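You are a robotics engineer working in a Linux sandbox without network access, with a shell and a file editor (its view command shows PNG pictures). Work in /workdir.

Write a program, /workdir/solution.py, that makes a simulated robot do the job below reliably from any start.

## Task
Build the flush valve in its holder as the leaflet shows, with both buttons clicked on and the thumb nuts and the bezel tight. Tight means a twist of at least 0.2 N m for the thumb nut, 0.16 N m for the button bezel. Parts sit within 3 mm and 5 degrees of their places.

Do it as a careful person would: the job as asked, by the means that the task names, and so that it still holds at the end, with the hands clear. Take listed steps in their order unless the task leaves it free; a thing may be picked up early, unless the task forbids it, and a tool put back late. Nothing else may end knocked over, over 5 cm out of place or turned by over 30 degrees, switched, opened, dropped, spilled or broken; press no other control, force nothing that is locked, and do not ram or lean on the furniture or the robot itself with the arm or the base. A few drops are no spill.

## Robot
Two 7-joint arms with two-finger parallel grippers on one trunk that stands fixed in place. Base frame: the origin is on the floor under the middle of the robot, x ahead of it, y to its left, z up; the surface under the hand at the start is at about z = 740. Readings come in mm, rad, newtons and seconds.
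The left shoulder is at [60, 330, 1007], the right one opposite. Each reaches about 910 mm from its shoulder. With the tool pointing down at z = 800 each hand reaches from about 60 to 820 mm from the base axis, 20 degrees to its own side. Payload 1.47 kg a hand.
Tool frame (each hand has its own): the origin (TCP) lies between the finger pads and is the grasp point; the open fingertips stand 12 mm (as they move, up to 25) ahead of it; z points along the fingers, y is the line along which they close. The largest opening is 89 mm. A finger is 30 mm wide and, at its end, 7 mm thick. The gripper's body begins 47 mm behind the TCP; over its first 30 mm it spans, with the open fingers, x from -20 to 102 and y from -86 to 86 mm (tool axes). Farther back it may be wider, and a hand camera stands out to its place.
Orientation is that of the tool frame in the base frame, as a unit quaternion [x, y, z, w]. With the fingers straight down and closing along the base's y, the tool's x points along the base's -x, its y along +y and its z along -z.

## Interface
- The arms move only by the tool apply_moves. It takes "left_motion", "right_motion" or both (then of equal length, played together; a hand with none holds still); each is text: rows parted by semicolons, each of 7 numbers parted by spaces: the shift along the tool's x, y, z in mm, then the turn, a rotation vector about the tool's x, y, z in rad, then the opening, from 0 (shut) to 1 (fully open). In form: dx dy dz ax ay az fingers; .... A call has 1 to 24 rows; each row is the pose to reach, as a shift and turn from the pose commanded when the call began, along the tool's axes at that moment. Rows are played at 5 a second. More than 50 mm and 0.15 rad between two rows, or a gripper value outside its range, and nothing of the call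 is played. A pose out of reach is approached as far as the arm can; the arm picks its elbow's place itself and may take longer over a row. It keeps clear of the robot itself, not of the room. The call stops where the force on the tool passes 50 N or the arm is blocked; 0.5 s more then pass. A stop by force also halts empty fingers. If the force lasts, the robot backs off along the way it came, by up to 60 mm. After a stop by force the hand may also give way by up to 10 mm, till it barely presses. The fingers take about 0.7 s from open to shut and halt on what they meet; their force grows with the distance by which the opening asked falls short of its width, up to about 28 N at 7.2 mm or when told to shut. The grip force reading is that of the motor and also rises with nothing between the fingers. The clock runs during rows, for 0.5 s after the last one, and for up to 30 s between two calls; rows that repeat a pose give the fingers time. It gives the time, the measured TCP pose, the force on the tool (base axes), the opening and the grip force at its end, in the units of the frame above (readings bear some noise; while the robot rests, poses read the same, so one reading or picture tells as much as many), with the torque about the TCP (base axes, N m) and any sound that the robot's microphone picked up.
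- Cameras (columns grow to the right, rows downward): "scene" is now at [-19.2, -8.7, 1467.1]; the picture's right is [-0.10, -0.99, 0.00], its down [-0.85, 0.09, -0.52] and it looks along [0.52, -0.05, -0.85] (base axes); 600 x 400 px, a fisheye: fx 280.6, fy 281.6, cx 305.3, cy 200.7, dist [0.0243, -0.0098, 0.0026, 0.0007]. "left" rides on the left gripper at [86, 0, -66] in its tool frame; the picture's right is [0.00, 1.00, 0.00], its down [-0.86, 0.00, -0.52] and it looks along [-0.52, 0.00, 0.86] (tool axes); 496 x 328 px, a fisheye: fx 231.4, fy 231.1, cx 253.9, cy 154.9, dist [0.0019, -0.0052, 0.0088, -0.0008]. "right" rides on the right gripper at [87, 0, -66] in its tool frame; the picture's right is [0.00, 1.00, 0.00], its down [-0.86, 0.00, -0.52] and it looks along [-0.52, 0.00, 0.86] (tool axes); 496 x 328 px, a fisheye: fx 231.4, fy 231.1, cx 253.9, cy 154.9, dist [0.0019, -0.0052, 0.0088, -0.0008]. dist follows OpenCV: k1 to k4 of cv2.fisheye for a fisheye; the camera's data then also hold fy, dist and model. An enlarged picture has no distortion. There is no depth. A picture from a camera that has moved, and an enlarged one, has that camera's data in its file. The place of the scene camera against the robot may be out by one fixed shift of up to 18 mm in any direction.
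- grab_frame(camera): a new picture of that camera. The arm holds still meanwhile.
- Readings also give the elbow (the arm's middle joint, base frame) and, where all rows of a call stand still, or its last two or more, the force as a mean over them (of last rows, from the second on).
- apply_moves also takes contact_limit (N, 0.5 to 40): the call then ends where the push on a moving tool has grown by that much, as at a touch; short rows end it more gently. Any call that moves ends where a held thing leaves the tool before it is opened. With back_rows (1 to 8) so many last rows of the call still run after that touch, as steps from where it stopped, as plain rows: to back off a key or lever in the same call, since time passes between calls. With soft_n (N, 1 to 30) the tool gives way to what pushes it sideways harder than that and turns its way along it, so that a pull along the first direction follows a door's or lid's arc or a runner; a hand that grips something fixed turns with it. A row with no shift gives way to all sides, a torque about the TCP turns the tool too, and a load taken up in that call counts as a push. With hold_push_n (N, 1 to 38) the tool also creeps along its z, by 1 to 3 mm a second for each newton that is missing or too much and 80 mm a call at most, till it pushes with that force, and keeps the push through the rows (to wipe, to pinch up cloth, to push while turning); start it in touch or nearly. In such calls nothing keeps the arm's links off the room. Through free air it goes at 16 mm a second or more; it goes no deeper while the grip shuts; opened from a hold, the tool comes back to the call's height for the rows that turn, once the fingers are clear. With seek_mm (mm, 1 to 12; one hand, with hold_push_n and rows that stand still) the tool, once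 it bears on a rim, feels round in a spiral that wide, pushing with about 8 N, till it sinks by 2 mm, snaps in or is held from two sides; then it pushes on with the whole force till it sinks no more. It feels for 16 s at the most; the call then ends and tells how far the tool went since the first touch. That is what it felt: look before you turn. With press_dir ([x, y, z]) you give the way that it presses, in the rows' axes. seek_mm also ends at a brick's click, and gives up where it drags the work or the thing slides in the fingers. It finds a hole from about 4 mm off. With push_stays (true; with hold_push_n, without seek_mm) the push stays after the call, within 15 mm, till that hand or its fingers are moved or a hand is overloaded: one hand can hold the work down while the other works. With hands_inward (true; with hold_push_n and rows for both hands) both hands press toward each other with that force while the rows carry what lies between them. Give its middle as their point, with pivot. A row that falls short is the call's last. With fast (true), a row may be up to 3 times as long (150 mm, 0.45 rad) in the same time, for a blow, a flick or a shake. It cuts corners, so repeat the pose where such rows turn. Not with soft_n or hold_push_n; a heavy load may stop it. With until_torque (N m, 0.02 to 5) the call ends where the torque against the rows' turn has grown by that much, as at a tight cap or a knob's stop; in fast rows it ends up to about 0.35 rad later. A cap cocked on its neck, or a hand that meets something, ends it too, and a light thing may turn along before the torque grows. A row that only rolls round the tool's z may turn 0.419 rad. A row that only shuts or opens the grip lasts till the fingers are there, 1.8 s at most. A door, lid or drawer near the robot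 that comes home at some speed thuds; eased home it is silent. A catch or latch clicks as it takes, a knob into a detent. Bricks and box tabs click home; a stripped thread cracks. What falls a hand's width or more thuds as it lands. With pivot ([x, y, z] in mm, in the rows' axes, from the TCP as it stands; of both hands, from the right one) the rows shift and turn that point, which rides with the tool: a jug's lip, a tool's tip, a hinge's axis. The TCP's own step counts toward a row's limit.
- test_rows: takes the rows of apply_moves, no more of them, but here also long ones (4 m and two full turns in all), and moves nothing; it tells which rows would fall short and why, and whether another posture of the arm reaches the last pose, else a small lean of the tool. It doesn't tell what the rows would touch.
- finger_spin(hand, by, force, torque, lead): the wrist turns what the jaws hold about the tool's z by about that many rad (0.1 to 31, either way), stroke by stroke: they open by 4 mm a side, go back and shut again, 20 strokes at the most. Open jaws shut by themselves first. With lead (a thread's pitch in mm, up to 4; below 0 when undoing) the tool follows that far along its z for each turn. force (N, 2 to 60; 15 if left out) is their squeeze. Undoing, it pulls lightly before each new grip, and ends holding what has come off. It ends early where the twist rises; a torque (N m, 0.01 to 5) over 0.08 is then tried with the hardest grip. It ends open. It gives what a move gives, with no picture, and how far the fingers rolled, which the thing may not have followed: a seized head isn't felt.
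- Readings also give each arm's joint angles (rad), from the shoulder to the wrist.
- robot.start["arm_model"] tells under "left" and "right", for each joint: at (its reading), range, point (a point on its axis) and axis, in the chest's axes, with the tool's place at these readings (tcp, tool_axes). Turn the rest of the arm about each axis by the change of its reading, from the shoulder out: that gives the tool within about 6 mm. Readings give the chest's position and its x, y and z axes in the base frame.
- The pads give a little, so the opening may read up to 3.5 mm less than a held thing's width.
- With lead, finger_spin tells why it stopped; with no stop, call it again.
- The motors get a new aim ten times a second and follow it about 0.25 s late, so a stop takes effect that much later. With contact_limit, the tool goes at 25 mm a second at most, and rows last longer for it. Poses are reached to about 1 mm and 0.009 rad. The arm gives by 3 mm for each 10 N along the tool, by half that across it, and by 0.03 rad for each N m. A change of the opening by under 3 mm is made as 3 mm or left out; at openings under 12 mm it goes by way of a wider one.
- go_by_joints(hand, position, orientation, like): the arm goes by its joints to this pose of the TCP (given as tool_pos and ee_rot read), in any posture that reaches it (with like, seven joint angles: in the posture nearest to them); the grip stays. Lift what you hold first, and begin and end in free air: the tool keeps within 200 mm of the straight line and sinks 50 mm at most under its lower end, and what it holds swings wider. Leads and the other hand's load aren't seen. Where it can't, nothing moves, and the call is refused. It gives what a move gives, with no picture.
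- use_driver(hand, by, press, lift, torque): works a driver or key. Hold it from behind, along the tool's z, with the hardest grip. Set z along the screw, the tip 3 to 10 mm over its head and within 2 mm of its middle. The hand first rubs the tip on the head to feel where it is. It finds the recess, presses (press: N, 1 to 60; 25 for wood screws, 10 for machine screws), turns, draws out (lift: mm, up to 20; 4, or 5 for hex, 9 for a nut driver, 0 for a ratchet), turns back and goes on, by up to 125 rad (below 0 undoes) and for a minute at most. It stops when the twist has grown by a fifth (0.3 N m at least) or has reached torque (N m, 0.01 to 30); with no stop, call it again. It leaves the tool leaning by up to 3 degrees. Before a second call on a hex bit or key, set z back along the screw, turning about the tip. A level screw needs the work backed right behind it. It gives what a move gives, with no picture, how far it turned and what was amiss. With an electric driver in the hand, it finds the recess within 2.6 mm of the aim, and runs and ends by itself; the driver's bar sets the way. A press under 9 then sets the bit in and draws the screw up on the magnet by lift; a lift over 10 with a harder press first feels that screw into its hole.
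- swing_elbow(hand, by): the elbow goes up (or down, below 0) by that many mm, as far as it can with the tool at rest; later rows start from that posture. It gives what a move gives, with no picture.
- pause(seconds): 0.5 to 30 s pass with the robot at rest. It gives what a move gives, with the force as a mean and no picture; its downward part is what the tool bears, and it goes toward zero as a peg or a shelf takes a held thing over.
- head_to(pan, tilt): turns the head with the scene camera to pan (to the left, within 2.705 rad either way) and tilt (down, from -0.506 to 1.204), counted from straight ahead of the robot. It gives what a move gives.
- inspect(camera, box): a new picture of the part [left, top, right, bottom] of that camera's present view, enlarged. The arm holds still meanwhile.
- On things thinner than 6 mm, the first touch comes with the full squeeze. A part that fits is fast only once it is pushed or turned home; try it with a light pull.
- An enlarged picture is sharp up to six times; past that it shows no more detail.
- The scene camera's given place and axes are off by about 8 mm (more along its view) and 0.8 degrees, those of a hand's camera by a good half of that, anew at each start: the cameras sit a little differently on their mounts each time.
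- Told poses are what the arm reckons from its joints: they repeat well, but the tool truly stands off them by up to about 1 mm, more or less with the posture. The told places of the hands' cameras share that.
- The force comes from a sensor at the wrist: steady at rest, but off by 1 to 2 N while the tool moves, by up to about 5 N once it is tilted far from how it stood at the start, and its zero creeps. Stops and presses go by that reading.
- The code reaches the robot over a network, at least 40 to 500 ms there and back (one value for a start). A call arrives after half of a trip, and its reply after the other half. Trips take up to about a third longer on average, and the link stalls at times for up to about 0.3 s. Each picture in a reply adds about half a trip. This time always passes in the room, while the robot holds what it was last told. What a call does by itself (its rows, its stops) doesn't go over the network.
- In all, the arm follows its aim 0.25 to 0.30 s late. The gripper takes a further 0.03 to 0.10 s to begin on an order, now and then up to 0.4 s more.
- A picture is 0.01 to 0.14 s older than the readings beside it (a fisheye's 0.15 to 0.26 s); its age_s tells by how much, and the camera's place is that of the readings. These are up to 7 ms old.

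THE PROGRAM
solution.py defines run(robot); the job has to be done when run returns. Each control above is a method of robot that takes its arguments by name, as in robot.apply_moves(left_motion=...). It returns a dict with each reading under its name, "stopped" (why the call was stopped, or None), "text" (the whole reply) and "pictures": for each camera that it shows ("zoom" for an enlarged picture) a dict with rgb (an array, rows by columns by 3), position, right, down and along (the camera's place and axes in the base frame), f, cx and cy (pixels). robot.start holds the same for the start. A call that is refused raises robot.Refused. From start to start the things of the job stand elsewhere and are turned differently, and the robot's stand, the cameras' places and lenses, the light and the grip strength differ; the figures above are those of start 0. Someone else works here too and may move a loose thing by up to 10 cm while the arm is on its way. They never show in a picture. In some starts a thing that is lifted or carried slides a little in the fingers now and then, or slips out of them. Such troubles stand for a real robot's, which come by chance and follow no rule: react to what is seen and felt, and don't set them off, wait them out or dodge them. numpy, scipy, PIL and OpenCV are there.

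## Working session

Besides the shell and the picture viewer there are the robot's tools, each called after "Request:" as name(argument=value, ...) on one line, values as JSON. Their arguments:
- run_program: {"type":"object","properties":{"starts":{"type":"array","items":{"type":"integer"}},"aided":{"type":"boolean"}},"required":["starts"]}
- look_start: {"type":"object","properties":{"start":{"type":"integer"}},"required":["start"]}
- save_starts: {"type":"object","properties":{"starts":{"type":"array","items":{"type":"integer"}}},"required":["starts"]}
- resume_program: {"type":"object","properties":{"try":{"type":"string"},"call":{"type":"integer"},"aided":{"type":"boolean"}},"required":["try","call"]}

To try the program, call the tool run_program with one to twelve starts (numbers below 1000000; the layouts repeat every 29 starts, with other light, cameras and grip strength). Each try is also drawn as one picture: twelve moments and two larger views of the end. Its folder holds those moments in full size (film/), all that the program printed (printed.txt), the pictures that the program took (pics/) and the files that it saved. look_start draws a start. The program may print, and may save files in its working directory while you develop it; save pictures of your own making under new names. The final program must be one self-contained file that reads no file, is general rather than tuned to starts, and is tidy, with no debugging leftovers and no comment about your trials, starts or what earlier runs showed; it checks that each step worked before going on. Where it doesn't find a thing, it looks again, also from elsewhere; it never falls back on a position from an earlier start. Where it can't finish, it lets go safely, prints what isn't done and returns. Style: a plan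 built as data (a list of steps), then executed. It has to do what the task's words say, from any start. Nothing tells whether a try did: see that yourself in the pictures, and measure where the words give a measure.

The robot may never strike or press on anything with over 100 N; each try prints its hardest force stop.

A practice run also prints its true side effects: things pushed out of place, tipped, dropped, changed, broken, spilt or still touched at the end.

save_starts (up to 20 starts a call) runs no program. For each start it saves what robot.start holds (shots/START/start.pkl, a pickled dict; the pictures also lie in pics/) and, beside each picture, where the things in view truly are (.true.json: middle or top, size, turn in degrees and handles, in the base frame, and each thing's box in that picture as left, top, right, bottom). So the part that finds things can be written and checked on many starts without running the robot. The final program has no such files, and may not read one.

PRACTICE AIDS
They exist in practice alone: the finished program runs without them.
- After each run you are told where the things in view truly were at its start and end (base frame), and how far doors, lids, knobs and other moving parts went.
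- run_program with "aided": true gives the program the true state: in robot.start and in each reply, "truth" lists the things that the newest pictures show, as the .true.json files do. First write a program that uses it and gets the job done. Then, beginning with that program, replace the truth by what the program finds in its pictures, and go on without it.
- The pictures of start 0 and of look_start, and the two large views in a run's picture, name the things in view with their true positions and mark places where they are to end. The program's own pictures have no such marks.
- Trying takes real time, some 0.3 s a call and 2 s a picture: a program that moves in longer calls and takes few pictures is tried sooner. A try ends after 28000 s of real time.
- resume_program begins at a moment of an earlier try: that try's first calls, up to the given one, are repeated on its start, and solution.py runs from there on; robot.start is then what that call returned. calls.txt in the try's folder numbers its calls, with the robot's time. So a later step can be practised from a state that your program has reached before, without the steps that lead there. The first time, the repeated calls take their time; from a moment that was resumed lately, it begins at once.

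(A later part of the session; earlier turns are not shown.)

```bash
cd /workdir; cat dev/src/50_arm.py dev/src/60_table.py
```

```text
# ---------------------------------------------------------------- the arms

WIDEST = 88.7
SPARE = 6.0
DOWN = turn(x=180)
AT_EASE = (0.2, -0.8, -0.3, 2.3, -0.2, 1.6, 0.3)  # joint angles (rad) with the elbow up and the wrist bent down


def tool_pose(point, heading, tilt=0.0):
    """The hand's camera is on the side of the heading; with a tilt, the fingers point that way too."""
    return shift(*point) @ turn(z=heading) @ turn(y=-tilt) @ DOWN


def heading_of(pose):
    _, _, z, w = Rotation.from_matrix((pose @ DOWN)[:3, :3]).as_quat()
    return 2 * np.degrees(np.arctan2(z, w))


def tilt_of(pose):
    return np.degrees(np.arctan2(pose[2, 0], -pose[2, 2]))


class Link:
    """Calls the robot, and keeps its newest readings and what it has heard."""

    def __init__(self, robot):
        self.robot, self.readings, self.sounds = robot, robot.start, []

    def call(self, control, **arguments):
        try:
            reply = getattr(self.robot, control)(**arguments)
        except self.robot.Refused as refusal:
            raise Trouble(f'{control} was refused: {refusal}') from refusal
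        if 'left_tool_pos' in reply:
            self.readings = reply
        self.sounds += [line for line in reply['text'].splitlines() if line.startswith('heard')]
        return reply


class Arm:
    def __init__(self, link, side):
        self.link, self.side, self.sign = link, side, 1 if side == 'left' else -1
        self.shoulder = np.array([60.0, 330.0 * self.sign, 1007.0])
        self.lens, self.model = link.readings['pictures'][side], link.readings['arm_model'][side]
        self.mount = inv(self.pose) @ camera_pose(self.lens)
        self.camera_error = np.eye(4)
        self.aim = self.pose  # the pose that the motors were told last
        self.asked = WIDEST
        self.load = None    # the part in the fingers, as a body in the tool's frame
        self.gripped = 0.0  # its width between them
        home = np.array([300.0, 400.0 * self.sign, 1100.0])
        self.home = tool_pose(home, self.bearing(home))

    @property
    def pose(self):
        pose = shift(*self.link.readings[self.side + '_tool_pos'])
        pose[:3, :3] = Rotation.from_quat(self.link.readings[self.side + '_ee_rot']).as_matrix()
        return pose

    @property
    def opening(self):
        return self.link.readings[self.side + '_grip_width']

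    @property
    def held(self):
        return self.load.moved(self.pose @ self.load.pose)

    @property
    def joints(self):
        return np.array(self.link.readings[self.side + '_joint angles'])

    @property
    def contorted(self):
        """Whether the shoulder or the wrist has turned over, which leaves it little range."""
        return (np.abs(self.joints - AT_EASE)[[0, 2, 4, 5]] > 1.6).any()

    def reckon(self, joints):
        """The tool's pose at these joint angles."""
        model, pose = self.model, shift(*self.link.readings['chest position'])
        for point, axis, change in zip(model['point'], np.array(model['axis']), np.degrees(joints - model['at'])):
            pose = pose @ shift(*point) @ turn(*change * axis) @ inv(shift(*point))
        tool = shift(*model['tcp'])
        tool[:3, :3] = np.transpose(model['tool_axes'])
        return pose @ tool

    def bearing(self, point):
        return np.degrees(np.arctan2(point[1] - self.shoulder[1], point[0] - self.shoulder[0]))

    def winding(self, pose):
        """How far the wrist is turned from its middle."""
        return wrap(heading_of(pose) - self.bearing(pose[:3, 3]))

    def wrist(self, pose):
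        """Where the forearm ends, a little beside the tool's axis."""
        axis = pose[:3, 2]
        top = pose[:3, 3] - 246.8 * axis
        way = self.shoulder - top
        return top + 76 * unit(way - (way @ axis) * axis)

    def spare(self, pose):
        """By how much the arm could be shorter and still reach the pose."""
        return 648.8 - norm(self.shoulder - self.wrist(pose))

    def drawn_in(self, pose):
        """The pose, brought as much nearer to the shoulder as it takes to reach it."""
        inward = shift(*3 * unit(self.shoulder[:2] - pose[:2, 3]))
        for _ in range(60):
            if self.spare(pose) > SPARE:
                break
            pose = inward @ pose
        return pose

    def skin(self, pose, opening):
        """Points on the hand and on the underside of the forearm."""
        wrist = self.wrist(pose)
        along = unit(self.shoulder - wrist)
        beside = unit(np.cross(along, [0, 0, 1]))
        forearm = [wrist + np.arange(-24, 250, 12)[:, None] * along + side * beside - [0, 0, under]
                   for side, under in ((-48, 28), (-24, 42), (0, 45), (24, 42), (48, 28))]
        return np.vstack([carry(pose, hand_skin(round(opening))), *forearm])

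    def way(self, goals, step=40.0, turn_step=7.0, start=None):
        """Poses at short steps from here through the goals; the wrist turns by way of its middle."""
        def spelled(pose, heading):
            return np.r_[pose[:3, 3], heading, untwist(turn(z=-heading) @ pose @ DOWN)[3:5]]

        start = self.pose if start is None else start
        joint = self.sign * np.degrees(self.joints[6])
        joint *= abs(wrap(heading_of(start) - heading_of(self.pose))) < 1
        last = spelled(start, self.bearing(start[:3, 3]) + joint + wrap(self.winding(start) - joint))
        poses = []
        for goal in goals:
            change = wrap(heading_of(goal) - last[3])
            heading = last[3] + change if abs(change) < 10 else self.bearing(goal[:3, 3]) + self.winding(goal)
            aim = spelled(goal, heading)
            count = int(max(norm(aim[:3] - last[:3]) / step, norm(aim[3:] - last[3:]) / turn_step)) + 1
            for x, y, z, heading, roll, pitch in np.linspace(last, aim, count + 1)[1:]:
                poses.append(shift(x, y, z) @ turn(z=heading) @ turn(roll, pitch) @ DOWN)
            last = aim
        return poses

    def rows(self, poses):
        back, rows, last = inv(self.aim), [], np.zeros(3)
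        for pose in poses:
            step = untwist(back @ pose)
            last = min((step[3:], step[3:] - 360 * unit(step[3:])), key=lambda turned: norm(turned - last))
            rows.append(' '.join(f'{value:.4f}' for value in (*step[:3], *np.radians(last), self.asked / WIDEST)))
        return {self.side + '_motion': '; '.join(rows)}

    def fault(self, goals):
        """What the robot has against the way through the goals, if anything."""
        poses = self.way(goals, step=300, turn_step=45)
        verdict = self.link.call('test_rows', **self.rows(poses))['text'] if len(poses) <= 24 else 'would fall short'
        return verdict if 'fall short' in verdict else ''

    def play(self, poses, **options):
        """Goes through the poses; returns False if something stopped it."""
        for first in range(0, len(poses), 22):
            batch = poses[first:first + 22]
            reply = self.link.call('apply_moves', **self.rows(batch), **options)
            # The joints stick a little, so after a short free move the reading corrects the aim only in part.
            miss = untwist(inv(batch[-1]) @ self.pose)
            short = norm(batch[-1][:3, 3] - self.aim[:3, 3]) < 45 and norm(miss) < 1.6
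            self.aim = batch[-1] @ twist(0.35 * miss) if short else self.pose
            if self.load and self.opening < self.gripped - 4.5:
                name, self.load = self.load.shape.name, None
                raise Slip(f'the {name} has slipped out of the fingers')
            if reply['stopped']:
                return False
            if norm(miss[:3]) > 25 and 'hold_push_n' not in options:
                raise Trouble(f'the {self.side} arm fell short of a pose')
        return True

    def go(self, *goals, step=40.0):
        for _ in range(2):
            if not self.play(self.way(goals, step)):
                raise Trouble(f'the {self.side} arm was stopped on its way')
            goals = goals[-1:]
            miss = untwist(inv(self.pose) @ goals[0])
            if norm(miss[:3]) < 6 and norm(miss[3:]) < 2.5:
                return
        raise Trouble(f'the {self.side} arm fell short of a pose')

    def untangle(self):
        for joints in np.linspace(self.joints, AT_EASE, 5)[1:]:
            pose = self.reckon(joints)
            self.link.call('go_by_joints', hand=self.side, position=pose[:3, 3].tolist(), like=joints.tolist(),
                           orientation=Rotation.from_matrix(pose[:3, :3]).as_quat().tolist())
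            self.aim = self.pose

    def feel(self, goal, force=6.0, step=2.5):
        """Goes slowly to the goal; returns False if it touched something first."""
        return self.play(self.way([goal], step), contact_limit=force)

    def press(self, force, rows=12, **options):
        self.play([self.aim] * rows, hold_push_n=force, **options)

    def seek(self, force):
        """Feels round for the way down."""
        self.press(force, rows=3, seek_mm=3, press_dir=(-self.pose[2, :3]).tolist())

    def shove(self, force):
        """Pushes along the fingers until nothing gives any more."""
        for _ in range(5):
            before = self.pose[2, 3]
            self.press(force, soft_n=2)
            if before - self.pose[2, 3] < 0.7:
                break
        self.ease()

    def ease(self):
        """Takes the push off the tool, so that it doesn't spring on when the fingers open."""
        self.press(1, rows=16, soft_n=2)

    def spin(self, lead, torque):
        """Screws what is between the fingers down by up to two turns; True if it stood the torque."""
        reply = self.link.call('finger_spin', hand=self.side, by=12.6, lead=lead, torque=torque)
        self.aim, self.asked = self.pose, self.opening
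        return 'torque asked' in (reply['stopped'] or '')

    def jaws(self, opening):
        self.asked = float(np.clip(opening, 0, WIDEST))
        self.play([self.aim])

    def view(self, point, radius):
        """An enlarged picture of what lies about a point."""
        self.link.call('pause', seconds=0.5)
        seen = carry(inv(self.pose @ self.mount), point)
        focal, centre = self.lens['f'], np.array([self.lens['cx'], self.lens['cy']])
        pixel = centre + focal * np.arctan2(norm(seen[:2]), seen[2]) * unit(seen[:2])
        size, half = np.array(self.lens['rgb'].shape[1::-1]), focal * np.arctan(radius / norm(seen))
        first, last = np.clip(pixel - half, 0, size), np.clip(pixel + half, 0, size)
        if (last - first < 20).any():
            raise Trouble(f'the {self.side} camera does not see the place')
        picture = self.link.call('inspect', camera=self.side, box=np.r_[first, last].tolist())['pictures']['zoom']
        return View(picture, self.camera_error, [Body(fingers(round(self.opening)), self.pose)])


# ---------------------------------------------------------------- what is on the table

class Table:
    """What is known of the things on the table, and of the room between them."""

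    CELL = 10.0
    CENTRE, HALF_X, HALF_Y = (650, 0), 500, 750

    def __init__(self, needed):
        self.needed = needed  # how many things of each shape there are
        self.block = None
        self.built = {}       # for each step that is done, the part as it sits in the valve
        self.loose = []
        self.clutter = []     # the leaflet, the wall and whatever else stands behind the work
        self.cells = grid(self.CENTRE, self.HALF_X, self.HALF_Y, self.CELL)
        self.open = None      # the cells that are table top

    @property
    def frame(self):
        return self.block.pose

    def things(self, without=None):
        return [body for body in (self.block, *self.built.values(), *self.loose) if body is not without]

    def obstacles(self, without=None):
        return self.things(without) + self.clutter

    def of(self, shape):
        return [body for body in self.loose if body.shape is shape]

    def missing(self, shape):
        return self.needed[shape] - sum(body.shape is shape for body in (*self.loose, *self.built.values()))

    def next_for(self, step):
        """The part to use for a step: near its place, and surely what it seems."""
        goal = self.frame @ step.place
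        return min(self.of(step.shape), key=lambda body: apart(body.pose, goal) - 100 * body.rating, default=None)

    def swap(self, old, *new):
        self.loose = [body for body in self.loose if body is not old] + list(new)

    def settle(self, step, sunk=False):
        """Notes a part as on its seat."""
        self.built[step] = step.body(raised(self.frame, -step.sinks if sunk else 0))

    def chart(self, view, smallest):
        """Maps the table top. Whatever is not known, and larger than `smallest`, counts as a tall obstacle."""
        pixels = view.project(self.cells)
        plain = view.coloured('table') | (view.outreach(self.things()) < FAR)
        strange = ~(view.inside(pixels) & view.sample(plain, pixels))
        strange = np.uint8(strange).reshape(int(2 * self.HALF_Y / self.CELL) + 1, -1)
        strange = cv2.morphologyEx(strange, cv2.MORPH_CLOSE, np.ones((3, 3)))
        self.open = cv2.morphologyEx(strange, cv2.MORPH_OPEN, np.ones((int(smallest / self.CELL) | 1,) * 2)) == 0
        cells = self.cells[~self.open.ravel() & (self.cells[:, 0] > self.block.origin[0] + 110)]
        self.clutter = []
        for y in range(-650, 650, 50):
            behind = cells[(cells[:, 1] >= y) & (cells[:, 1] <= y + 50), 0]
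            if len(behind):
                screen = Prism(box(behind.min() - 5, behind.min() + 400, y, y + 50), 0, 270)
                self.clutter.append(Body(Shape('clutter', [screen]), shift(z=TABLE)))

    def on_top(self, places, border):
        """Those of the places that are on the table top and at least `border` inside its open part."""
        inside = cv2.distanceTransform(np.pad(np.uint8(self.open), 1), cv2.DIST_L2, 5)[1:-1, 1:-1] * self.CELL
        cell = np.rint((places[:, :2] - self.cells[0, :2]) / self.CELL).astype(int)
        column, row = np.clip(cell, 0, np.array(inside.shape[::-1]) - 1).T
        return places[inside[row, column] > border]

    def slots(self):
        """Where the rods stand in their rack."""
        return [carry(rack.pose, [0, SLOT_Y * end, 4]) for rack in self.of(RACK) for end in ENDS]

    def look_for(self, view, shape, count, others, fallen=False, least=0.42):
        """Up to `count` things of a shape that the view shows besides the others, the surest first."""
        places = self.on_top(grid(self.CENTRE, self.HALF_X, self.HALF_Y, 4 if shape is BRIDGE else 3), 15)
        if shape.colour == 'chrome':
            places = on_bare_top(view, shape, near_colour(view, view.coloured(shape.colour), shape, places), others)
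        found = [] if shape is ROD else find(view, shape, places, others, count, least=least)
        for slot in self.slots() if shape is ROD else ():
            found += find(view, ROD, grid(slot, 2, 2, 1, slot[2]), others + found, 1, [(0, 0)], least - 0.1)
        if fallen and not shape.period:
            found += find(view, shape, places, others, count, attitudes_of(shape, True), 0.6)
        return sorted(found, key=lambda body: -body.rating)[:count]

    def gather(self, view, fallen=False, least=0.42):
        """Adds the things that are missing and show in the view."""
        for family in FAMILIES:
            found = [body for shape in family if self.missing(shape) > 0
                     for body in self.look_for(view, shape, self.missing(shape) + len(family) // 3,
                                               self.things(), fallen, least)]
            for body in sorted(found, key=lambda body: -body.rating):
                if self.missing(body.shape) > 0 and not any(overlap(body, other) for other in self.loose):
                    self.loose.append(body)

    def spot(self, view, body, within, least=0.45, faith=0.12):
        """The thing as the view shows it near its known place, if it does; `faith` is that it has stayed as it was."""
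        others, (yaw, tilt) = self.things(body), attitude(body.pose)
        turns = body.shape.period or 10 < abs(tilt) < 170
        attitudes = [(yaw, tilt)] + (attitudes_of(body.shape, True) if turns else
                                     [(yaw, 180 - abs(tilt))] * (180 in body.shape.rests))
        places = grid(body.middle, within, within, max(1, within / 7), body.bounds[0][2])
        found = find(view, body.shape, places, others, 1, attitudes, least)
        stayed = fit(view, body, (3, 3, 0, 0, 0, 5 if turns else 0), others)
        stayed.rating = view.support(stayed, others)
        if stayed.rating > least + 0.15:
            found.append(stayed)
        return max(found, key=lambda seen: merit(view, seen, others) * (1 + faith * alike(seen, body)), default=None)

    def refresh(self, view, wanted=None):
        """Brings up to date the things in a view; gives the wanted one anew, or None if it isn't there."""
        result = None
        for body in [body for family in FAMILIES for shape in family for body in self.of(shape)]:
            if body is not wanted and not in_plain_view(view, body, self.things(body)):
                continue
            near = self.spot(view, body, 14)
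            found = [near] if near else self.look_for(view, body.shape, 1, self.things(body), least=0.68)[:1]
            if body is wanted:
                self.swap(body, *found)
                result = found[0] if found else None
            elif found and found[0].rating > 0.68:
                self.swap(body, *found)
        self.gather(view, least=0.6)
        return result

    def free_spots(self, part, count=6):
        """Roomy places near the holder to put a part down on, the best first."""
        wish = np.array([self.block.origin[0] - 110, 0.4 * self.block.origin[1]])
        places = self.on_top(grid(wish, 250, 350, 25), 55)
        others = self.obstacles(part)
        costs = [0.12 * norm(place[:2] - wish) - clearance(place[None], others, 90) for place in places]
        spots = []
        for place in places[np.argsort(costs)]:
            if len(spots) < count and all(norm(place - spot) > 70 for spot in spots):
                spots.append(place)
        return spots
```

```bash
cd /workdir; cat dev/src/70_planner.py
```

```text
# ---------------------------------------------------------------- choosing grips and ways

GAP = 7.0  # between each open finger and the part


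@dataclass
class Grip:
    arm: Arm
    tool: np.ndarray
    width: float
    opening: float = WIDEST
    cost: float = 0.0


@dataclass
class Move:
    grip: Grip
    release: np.ndarray  # the tool's pose at which the part is let go
    goal: np.ndarray     # the part's pose then
    opening: float
    cost: float
    rise: float          # how far above that pose the straight way down begins
    final: bool


def handiest(grips, count=80):
    return sorted(grips, key=lambda grip: grip.cost)[:count]


class Planner:
    """Chooses, for the table as it is now, where the hands take a part and where they put it."""

    def __init__(self, arms, table, part, thorough=False, setbacks=()):
        self.arms, self.table, self.part, self.thorough = arms, table, part, thorough
        self.setbacks = setbacks  # the arms and tilts with which this step has already failed
        self.obstacles = table.obstacles(part)
        self.known = {}

    def awkwardness(self, arm, tool, width):
        """A cost for gripping or letting go at a pose, and how wide to open there; None if it won't do."""
        key = (arm.side, round(width), *np.rint(tool[:3].ravel() * ((100, 100, 100, 5) * 3)).astype(int))
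            self.known[key] = None
            tilt, winding = tilt_of(tool), abs(arm.winding(tool))
            spare = min(arm.spare(tool), arm.spare(raised(tool, 50)))
            # A steeply tilted hand is turned aside, or the wrist would be straight and might turn over.
            least, most = 55 * (tilt > 50 and not self.thorough), 140 if abs(tilt) < 20 else 95
            if -35 < tilt < 65 and least <= winding < most and SPARE < spare < 430:
                for opening, price in ((width + 2 * GAP, 0.0), (width + 7, 1.5)):
                    skin = np.vstack([arm.skin(tool, opening), carry(tool, fingers(round(width)).skin)])
                    room = clearance(skin, self.obstacles, 14)
                    if room > 1.8 and skin[:, 2].min() > TABLE + 1:
                        cost = (abs(tilt) / 15 + (winding / 100) ** 2 + max(0, 25 - spare) / 10
                                + (14 - room) ** 2 / 40 + price)
                        self.known[key] = cost, opening
                        break

    def pinches(self, part, height):
        """The headings in which the fingers can close on a part, each with its middle, its width and a cost.

        A part is held most steadily across its flat sides.
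        """
        hold, (yaw, tilt) = part.hold, attitude(part.pose)
        if not hold.sided:
            for turned in range(0, 360, 15 if part.upright else 180):
                yield yaw + turned, carry(part.pose, [0, hold.y, height]), hold.width, 0
            return
        skews = {90: 0, 0: 4}
        if abs(tilt) > 170 and not part.shape.period:
            skews = dict.fromkeys(range(0, 180, 15), 0)
        elif self.thorough and part.upright:
            skews.update({-10: 6, 10: 6, -20: 7, 20: 7})
        elif abs(np.sin(np.radians(2 * tilt))) > 0.5:
            del skews[90]
        for (skew, cost), turned in product(skews.items(), (0, 180)):
            middle, closing = carry(part.pose, [hold.x, 0, height]), turn(z=yaw + skew)[:3, 1]
            extent = (part.corners - middle) @ closing
            yield yaw + skew + turned, middle + (extent.max() + extent.min()) / 2 * closing, np.ptp(extent), cost

    def grips(self, part, low=None, steepest=60):
        low = low or part.hold.low
        inset, floor = (part.shape.height - low) / 2, part.bounds[0][2] + 2 + part.hold.floor
        tilts, slides = (0, 15, 30, 45, 60, -20), (0,)
        if self.thorough and part is self.part:
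            tilts, slides = range(-30, 61, 5), (0, -8, 8)
        tilts = [tilt for tilt in tilts if abs(tilt) <= steepest]
        for (heading, middle, width, cost), tilt, slide in product(self.pinches(part, low + inset), tilts, slides):
            tool = tool_pose(middle, heading, tilt) @ shift(tilt / 15 + slide, 0, inset - tip_of(width))
            tool = raised(tool, max(0, floor - fingertips(tool, width)))
            if part.clearance(carry(tool, WRIST.skin[WRIST.skin[:, 2] > -90])) < 3:
                continue
            for arm in self.arms:
                rated = self.awkwardness(arm, tool, width)
                if rated:
                    yield Grip(arm, tool, width, rated[1], rated[0] + cost + (tilt < 0) + bool(slide))

    def moves(self, part, grips, goal, step=None):
        """The ways to bring a part to a pose with one of the grips, the handiest first."""
        stands = abs(attitude(goal)[1]) < 5
        goals = [goal @ turn(z=yaw) for yaw in (range(0, 360, 15) if stands and not part.shape.period else (0,))]
        rise = step.entry + 10 - step.seat - step.drop if step else 25
        moves = []
        for grip in grips:
            arm, relative = grip.arm, inv(part.pose) @ grip.tool
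            tilt = tilt_of(goal @ relative)
            if abs((goal @ relative)[2, 1]) > 0.1 or step and step.square and abs(tilt) > 5:
                continue
            doubt = 2 * sum(arm is failed and abs(tilt - failed_tilt) < 8 for failed, failed_tilt in self.setbacks)
            for pose in goals:
                release = pose @ relative
                swing = abs(arm.winding(release) - arm.winding(grip.tool))
                rated = (arm.spare(raised(release, rise)) > SPARE and (swing < 70 or tilt_of(grip.tool) < 50)
                         and self.awkwardness(arm, release, grip.width))
                if rated:
                    cost = grip.cost + rated[0] + doubt + swing / 200
                    moves.append(Move(grip, release, pose, rated[1], cost, rise, bool(step)))
        return sorted(moves, key=lambda move: move.cost)

    @cached_property
    def spots(self):
        return self.table.free_spots(self.part)

    def stops(self, tilt, yaw, turned=False):
        """Poses in which the part could be put down."""
        shape = self.part.shape
        tilt = shape.rest_near(tilt)
        if shape is ROD and not tilt:
            yield from (Body(ROD, shift(*slot)) for slot in self.table.slots()
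                        if all(norm(slot - rod.origin) > 10 for rod in self.table.of(ROD)))
            return
        for by in (0, 30, -30, 60, -60, 90, -90, 120, -120, 150, -150, 180) if shape.period or tilt % 180 or turned else (0,):
            for spot in self.spots:
                stop = Body(shape, shift(*spot) @ shape.resting(yaw + by, tilt))
                if clearance(carry(stop.pose, shape.skin), self.obstacles) > 20:
                    yield stop

    def routes(self, part, step, stops, dearest=np.inf):
        """The first moves of ways to fit the part that put it down so many times in between.

        For a part that is upside down, the way ends where it lies on its side.
        """
        tilt, shape = attitude(part.pose)[1], part.shape
        capsized = abs(tilt) > 170
        if stops == 0 and part.upright:
            grips = handiest(self.grips(part, step.low, 0 if step.square else 45))
            yield from self.moves(part, grips, raised(self.table.frame @ step.place, step.drop), step)[::4]
        if stops == 0 and not capsized:
            return
        grips = handiest(self.grips(part), 200 if capsized else 80)
        stood_up = stops == 1 and not capsized
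        lean = shape.lean * (stood_up and not part.upright)
        rest = (0, step.yaw) if stood_up else (tilt if stops else 115, 0)
        for stop in self.stops(*rest, turned=lean) if grips else ():
            goal = shift(*stop.origin) @ shape.resting(attitude(stop.pose)[0], lean) if lean else stop.pose
            moves = self.moves(part, grips, raised(goal, 1.0))
            if moves and (stops == 0 or any(onward.cost < dearest
                                            for onward in islice(self.routes(stop, step, stops - 1), 1))):
                yield from moves[:2]

    def options(self, step):
        """Moves towards fitting the part; a stop on the table is preferred to a very awkward direct move."""
        direct = list(islice(self.routes(self.part, step, 0), 10))
        if direct and self.part.upright and direct[0].cost > 9:
            yield from islice(self.routes(self.part, step, 1, direct[0].cost - 3), 6)
        yield from direct
        for stops in (1, 2):
            yield from islice(self.routes(self.part, step, stops), 10)

    def shunts(self, grips=None):
        """Moves that only take the part to a roomy place."""
        grips = grips or handiest(self.grips(self.part))
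        yaw, tilt = attitude(self.part.pose)
        for stop in self.stops(tilt, yaw) if grips else ():
            yield from self.moves(self.part, grips, raised(stop.pose, 1.0))[:2]


def flight(arm, start, end, obstacles, opening, load=None):
    """Waypoints up, across and down, at the least height that keeps well clear of everything."""
    best, most = None, -np.inf
    lowest = min(start[2, 3], end[2, 3])
    for pull in (0, 120):
        for height in (lowest, *np.arange(lowest + 15, 1080, 15)):
            first, last = (arm.drawn_in(raised(pose, max(0, height - pose[2, 3]))) for pose in (start, end))
            corners = [first, last]
            if pull:
                corners[1:1] = [shift(*pull * unit(arm.shoulder[:2] - pose[:2, 3])) @ pose for pose in corners]
            room = 22.0
            for pose in arm.way(corners[1:], 25, 12, start=first):
                points = arm.skin(pose, opening)
                if load:
                    points = np.vstack([points, carry(pose @ load.pose, load.shape.skin)])
                room = clearance(points, obstacles, room)
                if room < most:
                    break
            if room > most + 1:
                best, most = corners, room
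            if most > 21:
                return best
    if most < 3:
        raise Trouble(f'the {arm.side} arm has no clear way')
    return best


def outlooks(arm, point, height, obstacles, winding=0):
    """Poses at about a height from which the hand's camera sees a point, the handiest first."""
    options = []
    for turned, tilt, back, higher in product(range(-120, 121, 30), (0, 15, 30, 45), range(0, 201, 50), (0, 90)):
        place = np.r_[point[:2] + back * unit(arm.shoulder[:2] - point[:2]), height + higher]
        pose = tool_pose(place, arm.bearing(place) + turned, tilt)
        seen = unit(carry(inv(pose @ arm.mount), point))
        if SPARE < arm.spare(pose) < 430 and abs(seen[0]) < 0.4 and -0.33 < seen[1] < 0.2:
            options.append((abs(turned - winding) / 30 + tilt / 25 + back / 100 + higher / 20, pose))
    for _, pose in sorted(options, key=lambda option: option[0]):
        if clearance(arm.skin(pose, WIDEST), obstacles) > 22:
            yield pose
```

```bash
cd /workdir; cat dev/src/80_job.py
```

```text
# ---------------------------------------------------------------- doing

SEATED = 3.5  # how far off its seat a part may seem to be


class Job:
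    """The robot at its table: looking, taking hold and putting down."""

    def __init__(self, robot, needed):
        self.link = Link(robot)
        self.arms = [Arm(self.link, side) for side in ('left', 'right')]
        self.table = Table(needed)
        self.head_error = np.eye(4)
        self.setbacks = []

    def make_way(self, arm):
        for other in self.arms:
            if other is not arm:
                self.park(other)

    def can_reach(self, arm, goals):
        fault = arm.fault(goals)
        if 'other arm' in fault:
            self.make_way(arm)
            fault = arm.fault(goals)
        if fault and arm.contorted and not arm.load:
            self.park(arm)
            fault = arm.fault(goals)
        return not fault

    def travel(self, arm, goal, opening=None):
        """Takes an arm to a pose by a clear way, once the other arm has made room."""
        if goal is not arm.home:
            self.make_way(arm)
        widest = arm.opening if opening is None else max(opening, arm.opening)
        obstacles = self.table.obstacles() if self.table.block else []
        corners = flight(arm, arm.pose, goal, obstacles, widest, arm.load)
        if norm(corners[0][:3, 3] - arm.pose[:3, 3]) > 3:
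            arm.go(corners[0])
        arm.asked = arm.asked if opening is None else opening
        arm.go(*corners[1:], corners[-1], goal)

    def park(self, arm):
        try:
            if norm(arm.pose[:3, 3] - arm.home[:3, 3]) > 20:
                self.travel(arm, arm.home)
        finally:
            if arm.contorted and arm.pose[2, 3] > TABLE + 300:
                arm.untangle()

    def overview(self):
        """A sharp picture of the whole table from the head."""
        for arm in self.arms:
            self.park(arm)
        self.link.call('head_to', pan=0.0, tilt=0.92)
        self.link.call('pause', seconds=0.5)
        tiles = [self.link.call('inspect', camera='scene', box=[u, v, u + 144, v + 116])['pictures']['zoom']
                 for u in (100, 233, 366) for v in (90, 195)]
        return View(mosaic(tiles), self.head_error)

    def bring_camera(self, point, height=985.0, arms=None, winding=0):
        """Takes the handiest arm to where its camera sees a point; gives that arm."""
        for arm in arms or sorted(self.arms, key=lambda arm: norm(arm.shoulder - point)):
            for pose in islice(outlooks(arm, point, height, self.table.obstacles(), winding), 6):
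                if self.can_reach(arm, [pose]):
                    self.travel(arm, pose, WIDEST)
                    return arm
        raise Trouble('no hand can look at the place')

    def look_at(self, point, radius, **where):
        return self.bring_camera(point, **where).view(point, radius)

    def set_holder(self, pose):
        self.table.block = Body(BLOCK, pose)
        self.table.built[FOOTING] = Body(BASE, pose)

    def find_holder(self, overview):
        """Finds the holder, and with it how the hands' cameras sit on their mounts."""
        found = find(overview, HOLDER, grid((580, 0), 330, 400, 5), least=0.2)
        if not found:
            raise Trouble('the holder is not to be seen')
        holder = found[0]
        self.set_holder(holder.pose)
        self.table.chart(overview, 95)
        for arm in sorted(self.arms, key=lambda arm: -norm(arm.shoulder - holder.origin)):
            views = [self.look_at(holder.origin + [0, 0, 50], 145, arms=[arm], winding=winding)
                     for winding in (-90, 0, 90)]
            for _ in range(2):
                error, holder = calibrate(views, holder, (30, 30, 0.5, 0.05, 0.05, 3), (5, 5, 6, 0.6, 0.6, 0.6))
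                holder = holder.moved(max(
                    (holder.pose, holder.pose @ turn(z=180)),
                    key=lambda pose: sum(view.support(Body(SEAT, pose)) for view in views)))
            arm.camera_error = error
            self.set_holder(shift(*holder.origin[:2], TABLE) @ turn(z=attitude(holder.pose)[0]))
        self.head_error = calibrate([overview], holder, np.zeros(6), (12, 12, 15, 0.9, 0.9, 0.9))[0]

    def survey(self, overview, fallen=False):
        self.table.chart(overview, 95)
        self.table.gather(overview)
        self.table.gather(overview, fallen)
        self.table.chart(overview, 50)

    def search(self, shape, near=None):
        """Looks for a missing part: about its last place, then from the head, then all over the table."""
        table = self.table
        places = [rack.origin for rack in table.of(RACK) if shape is ROD] + ([] if near is None else [near])
        tour = [table.block.origin + [x, y, 0] for x, y in
                ((130, 0), (130, 250), (130, -250), (-110, -250), (-110, 0), (-110, 250), (0, 450), (0, -450))]
        for place in (*places, None, *tour):
            if place is None:
                self.survey(self.overview(), fallen=True)
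            else:
                try:
                    view = self.look_at(np.r_[place[:2], TABLE], 220, height=1000.0)
                except Trouble:
                    continue
                table.refresh(view)
                table.gather(view, fallen=True, least=0.5)
            if not table.missing(shape):
                return
        if not table.of(shape):
            raise GiveUp(f'the {shape.name} is nowhere to be seen')

    def choose(self, part, step=None):
        """The handiest move for a step, or else out of the way, that the robot itself finds no fault with."""
        for thorough in (False, True):
            planner = Planner(self.arms, self.table, part, thorough, self.setbacks)
            for move in planner.options(step) if step else islice(planner.shunts(), 12):
                arm, pick, release = move.grip.arm, move.grip.tool, move.release
                over_pick, over_release = (arm.drawn_in(raised(pose, 140)) for pose in (pick, release))
                if self.can_reach(arm, [over_pick, pick, over_pick, over_release, raised(release, move.rise), release]):
                    return move
        return None

    def approach(self, part, step=None):
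        """Brings a hand over a part; gives the part as seen from there, or None if it is somewhere else."""
        move = self.choose(part, step)
        if move and tilt_of(move.grip.tool) < 40:
            arm = move.grip.arm
            self.travel(arm, arm.drawn_in(raised(move.grip.tool, 120)), WIDEST)
        else:
            arm = self.bring_camera(part.middle, TABLE + 150, move and [move.grip.arm])
        seen = self.table.refresh(arm.view(part.middle, 150), part)
        if seen and seen.shape.telltale:
            seen = self.look_closely(arm, seen) or seen
        return seen if seen and norm(seen.middle - part.middle) < 25 else None

    def look_closely(self, arm, part, faith=0.12):
        seen = self.table.spot(arm.view(part.middle, 1.2 * part.ball[1] + 15), part, 7, 0.35, faith)
        self.table.swap(part, seen or part)
        return seen

    def fetch(self, step):
        """Takes up a part for a step; gives the move that was chosen for it."""
        table, last_place = self.table, None
        for _ in range(6):
            if table.missing(step.shape):
                self.search(step.shape, last_place)
            part = table.next_for(step)
            last_place = part.middle
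            part = self.approach(part, step)
            move = part and self.choose(part, step)
            if move:
                self.take(part, move)
                return move
            if part:
                beside = [other for other in table.loose if other.shape.hold and 0 < apart(other.pose, part.pose) < 150]
                if not any(map(self.shunt, sorted(beside, key=lambda other: apart(other.pose, part.pose)))):
                    raise Trouble(f'no hand has a way to take the {part.shape.name}')
        raise Trouble(f'the {step.shape.name} is not found where it seemed to be')

    def shunt(self, part):
        """Moves a part to a roomy place; False if no hand can."""
        if part not in self.table.loose or not self.choose(part):
            return False
        part = self.approach(part)
        move = part and self.choose(part)
        if move:
            self.take(part, move)
            self.put_down(move)
        return True

    def take(self, part, move):
        """Closes in on a part, looking again on the way, grips it and lifts it."""
        table, grip, arm, width = self.table, move.grip, move.grip.arm, move.grip.width
        relative = inv(part.pose) @ grip.tool
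        above = part.bounds[1][2] + 12 - fingertips(grip.tool, grip.opening)
        self.travel(arm, arm.drawn_in(raised(grip.tool, above + 35)), grip.opening)
        arm.go(raised(grip.tool, above))
        for height in (above, 0):
            if height == 0 and not arm.feel(part.pose @ relative, step=4):
                raise Trouble(f'the fingers touched something beside the {part.shape.name}')
            seen = self.look_closely(arm, part, faith=0.15 + abs(tilt_of(grip.tool)) / 150)
            if seen is None or norm(untwist(inv(part.pose) @ seen.pose)[3:]) > 12:
                raise Trouble(f'the {part.shape.name} has moved')
            part = seen
            arm.go(raised(part.pose @ relative, height))
        arm.jaws(width - 8)
        if not -4 < arm.opening - width < 2.5:
            arm.jaws(grip.opening)
            raise Trouble(f'the fingers did not close on the {part.shape.name} as they should')
        table.swap(part)
        arm.load, arm.gripped = part.moved(inv(arm.pose) @ part.pose), width
        arm.go(raised(arm.pose, 8), step=4)
        arm.go(raised(arm.pose, 40), step=20)

    @staticmethod
    def weigh_up(arm, view):
        """Measures how the part sits in the fingers; False if it isn't seen there."""
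        held = follow(view, arm.held, arm.pose, ())
        if held.rating > 0.4:
            arm.load = held.moved(inv(arm.pose) @ held.pose)
        return held.rating > 0.4

    @staticmethod
    def tool_for(arm, goal):
        """The tool's pose that puts the held part at a pose; a round part keeps its present turn."""
        if not arm.load.shape.period and abs(attitude(goal)[1]) < 45:
            goal = goal @ turn(z=wrap(heading_of(arm.held.pose @ DOWN) - heading_of(goal @ DOWN)))
        return goal @ inv(arm.load.pose)

    def let_go(self, arm, opening):
        part, arm.load = arm.held, None
        arm.jaws(opening)
        return part

    def put_down(self, move):
        """Puts the held part down on the table."""
        arm, goal = move.grip.arm, move.goal
        self.travel(arm, arm.drawn_in(raised(goal @ inv(arm.load.pose), 70)))
        self.weigh_up(arm, arm.view(arm.held.middle, 1.2 * arm.held.ball[1] + 20))
        tool = self.tool_for(arm, goal)
        if arm.feel(raised(tool, move.rise), step=5):
            arm.feel(raised(tool, -1.0), force=4, step=1.5)
        part = self.let_go(arm, move.opening)
        yaw, tilt = attitude(goal)
        resting = part.shape.resting(yaw, part.shape.rest_near(tilt))
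        self.table.loose.append(part.moved(shift(*part.middle[:2], part.moved(goal).bounds[0][2] - 1) @ resting))
        arm.go(raised(arm.pose, 50), step=20)

    def recover(self):
        """After trouble: the hands rise, and a part still held goes back on the table."""
        for arm in self.arms:
            if apart(arm.pose, arm.home) > 20:
                self.setbacks.append((arm, tilt_of(arm.pose)))
            if arm.load is None and arm.opening > arm.asked + 2:
                arm.jaws(arm.opening + 2 * GAP)
            lowest = (arm.held.corners if arm.load else arm.skin(arm.pose, arm.opening))[:, 2].min()
            if lowest < TABLE + 195:
                arm.play(arm.way([arm.drawn_in(raised(arm.pose, min(TABLE + 200 - lowest, 130)))], 15))
            if arm.load:
                self.set_aside(arm)

    def set_aside(self, arm):
        for move in islice(Planner([arm], self.table, arm.held).shunts([Grip(arm, arm.pose, arm.gripped)]), 20):
            if self.can_reach(arm, [move.release]):
                return self.put_down(move)
        spot = min(self.table.free_spots(None), key=lambda spot: norm(spot - arm.shoulder))
        self.travel(arm, tool_pose(spot + [0, 0, 150], arm.bearing(spot)))
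        arm.feel(raised(arm.pose, -125))
        self.let_go(arm, arm.opening + 2 * GAP)
        arm.go(raised(arm.pose, 100), step=20)

    def sight(self, view, host, point, held):
        """The valve's frame as a part of it implies it, measured most closely about a point."""
        table = self.table
        expected, others = host.body(table.frame), [*table.things(table.built[host]), held]
        slack = (1.2, 1.2, 0.6, 0.3, 0.3, 0 if host.shape is TUBE else 0.6)
        tried = [fit(view, expected, slack, others, shift(*point), REACHES[first:]) for first in (1, 0)]
        seen = max(tried, key=lambda body: view.support(body, others))
        return seen.pose @ inv(host.place) if view.support(seen, others) > 0.5 else table.frame

    def check_seat(self, step, arm=None):
        """Gives how far a part stands above its seat, or None if it isn't there.

        The arm looks from where it is; if that doesn't show the part, a hand looks from elsewhere.
        """
        table = self.table
        expected, others = step.body(table.frame), table.things(table.built.get(step))
        radius = expected.ball[1] + 40
        for winding in (None, -60, 60)[arm is None:]:
            view = (arm.view(expected.middle, radius) if winding is None else
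                    self.look_at(expected.middle, radius, height=expected.bounds[1][2] + 85, winding=winding))
            seen = find_on_guide(view, expected, others, (0, -step.sinks), step.entry - step.seat)
            if seen.rating > (0.68 if step.shape.colour == 'chrome' else 0.5):
                table.built[step] = seen
                return seen.origin[2] - expected.origin[2]
        table.built.pop(step, None)
        return None

    def hover(self, step, tool_height, opening, headings):
        """Brings the handiest hand upright over a part of the valve; gives the arm and its working pose."""
        part = self.table.built[step]
        options = [(arm, tool_pose((*part.middle[:2], TABLE + tool_height), heading))
                   for arm in self.arms for heading in headings]
        options = [(abs(arm.winding(tool)) / 30 - min(arm.spare(tool), 40) / 4 + apart(arm.pose, tool) / 200, arm, tool)
                   for arm, tool in options if arm.spare(tool) > 2 and abs(arm.winding(tool)) < 140
                   and clearance(arm.skin(tool, opening), self.table.obstacles(part)) > -1]
        for _, arm, tool in sorted(options, key=lambda option: option[0])[:6]:
            over = raised(tool, max(TABLE + step.entry, part.bounds[1][2]) + 15 - fingertips(tool, opening))
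            if self.can_reach(arm, [over, tool]):
                self.travel(arm, over, opening)
                if self.check_seat(step, arm) is None:
                    raise Trouble(f'the {part.shape.name} is not where it was put')
                centring = shift(*(self.table.built[step].middle - part.middle)[:2])
                self.travel(arm, centring @ over, opening)
                return arm, centring @ tool
        raise Trouble(f'no hand reaches the {part.shape.name} upright')

    @staticmethod
    def leave(arm, step):
        """Lifts the open fingers clear of a part of the valve."""
        clear = TABLE + max(step.seat + step.shape.height, step.entry) + 15
        arm.go(raised(arm.pose, max(clear - fingertips(arm.pose, arm.opening), 25)), step=15)

    def push_down(self, step, force):
        """Pushes a part of the valve down with the fingertips; gives how far above its seat they then feel it."""
        hold, top = step.shape.hold, step.seat + step.shape.height
        headings = attitude(self.table.frame)[0] + step.yaw + np.arange(0, 360, 30)
        arm, tool = self.hover(step, top + tip_of(hold.straddle), hold.straddle or 40,
                               headings[3::6] if hold.sided else headings)
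        arm.jaws(hold.straddle)
        if not arm.feel(raised(tool, -step.sinks - 4), force=3):
            arm.shove(force)
        felt = fingertips(arm.pose, hold.straddle) - TABLE - top
        self.leave(arm, step)
        arm.jaws(hold.straddle or 40)
        return felt if self.check_seat(step, arm) is not None else None
```

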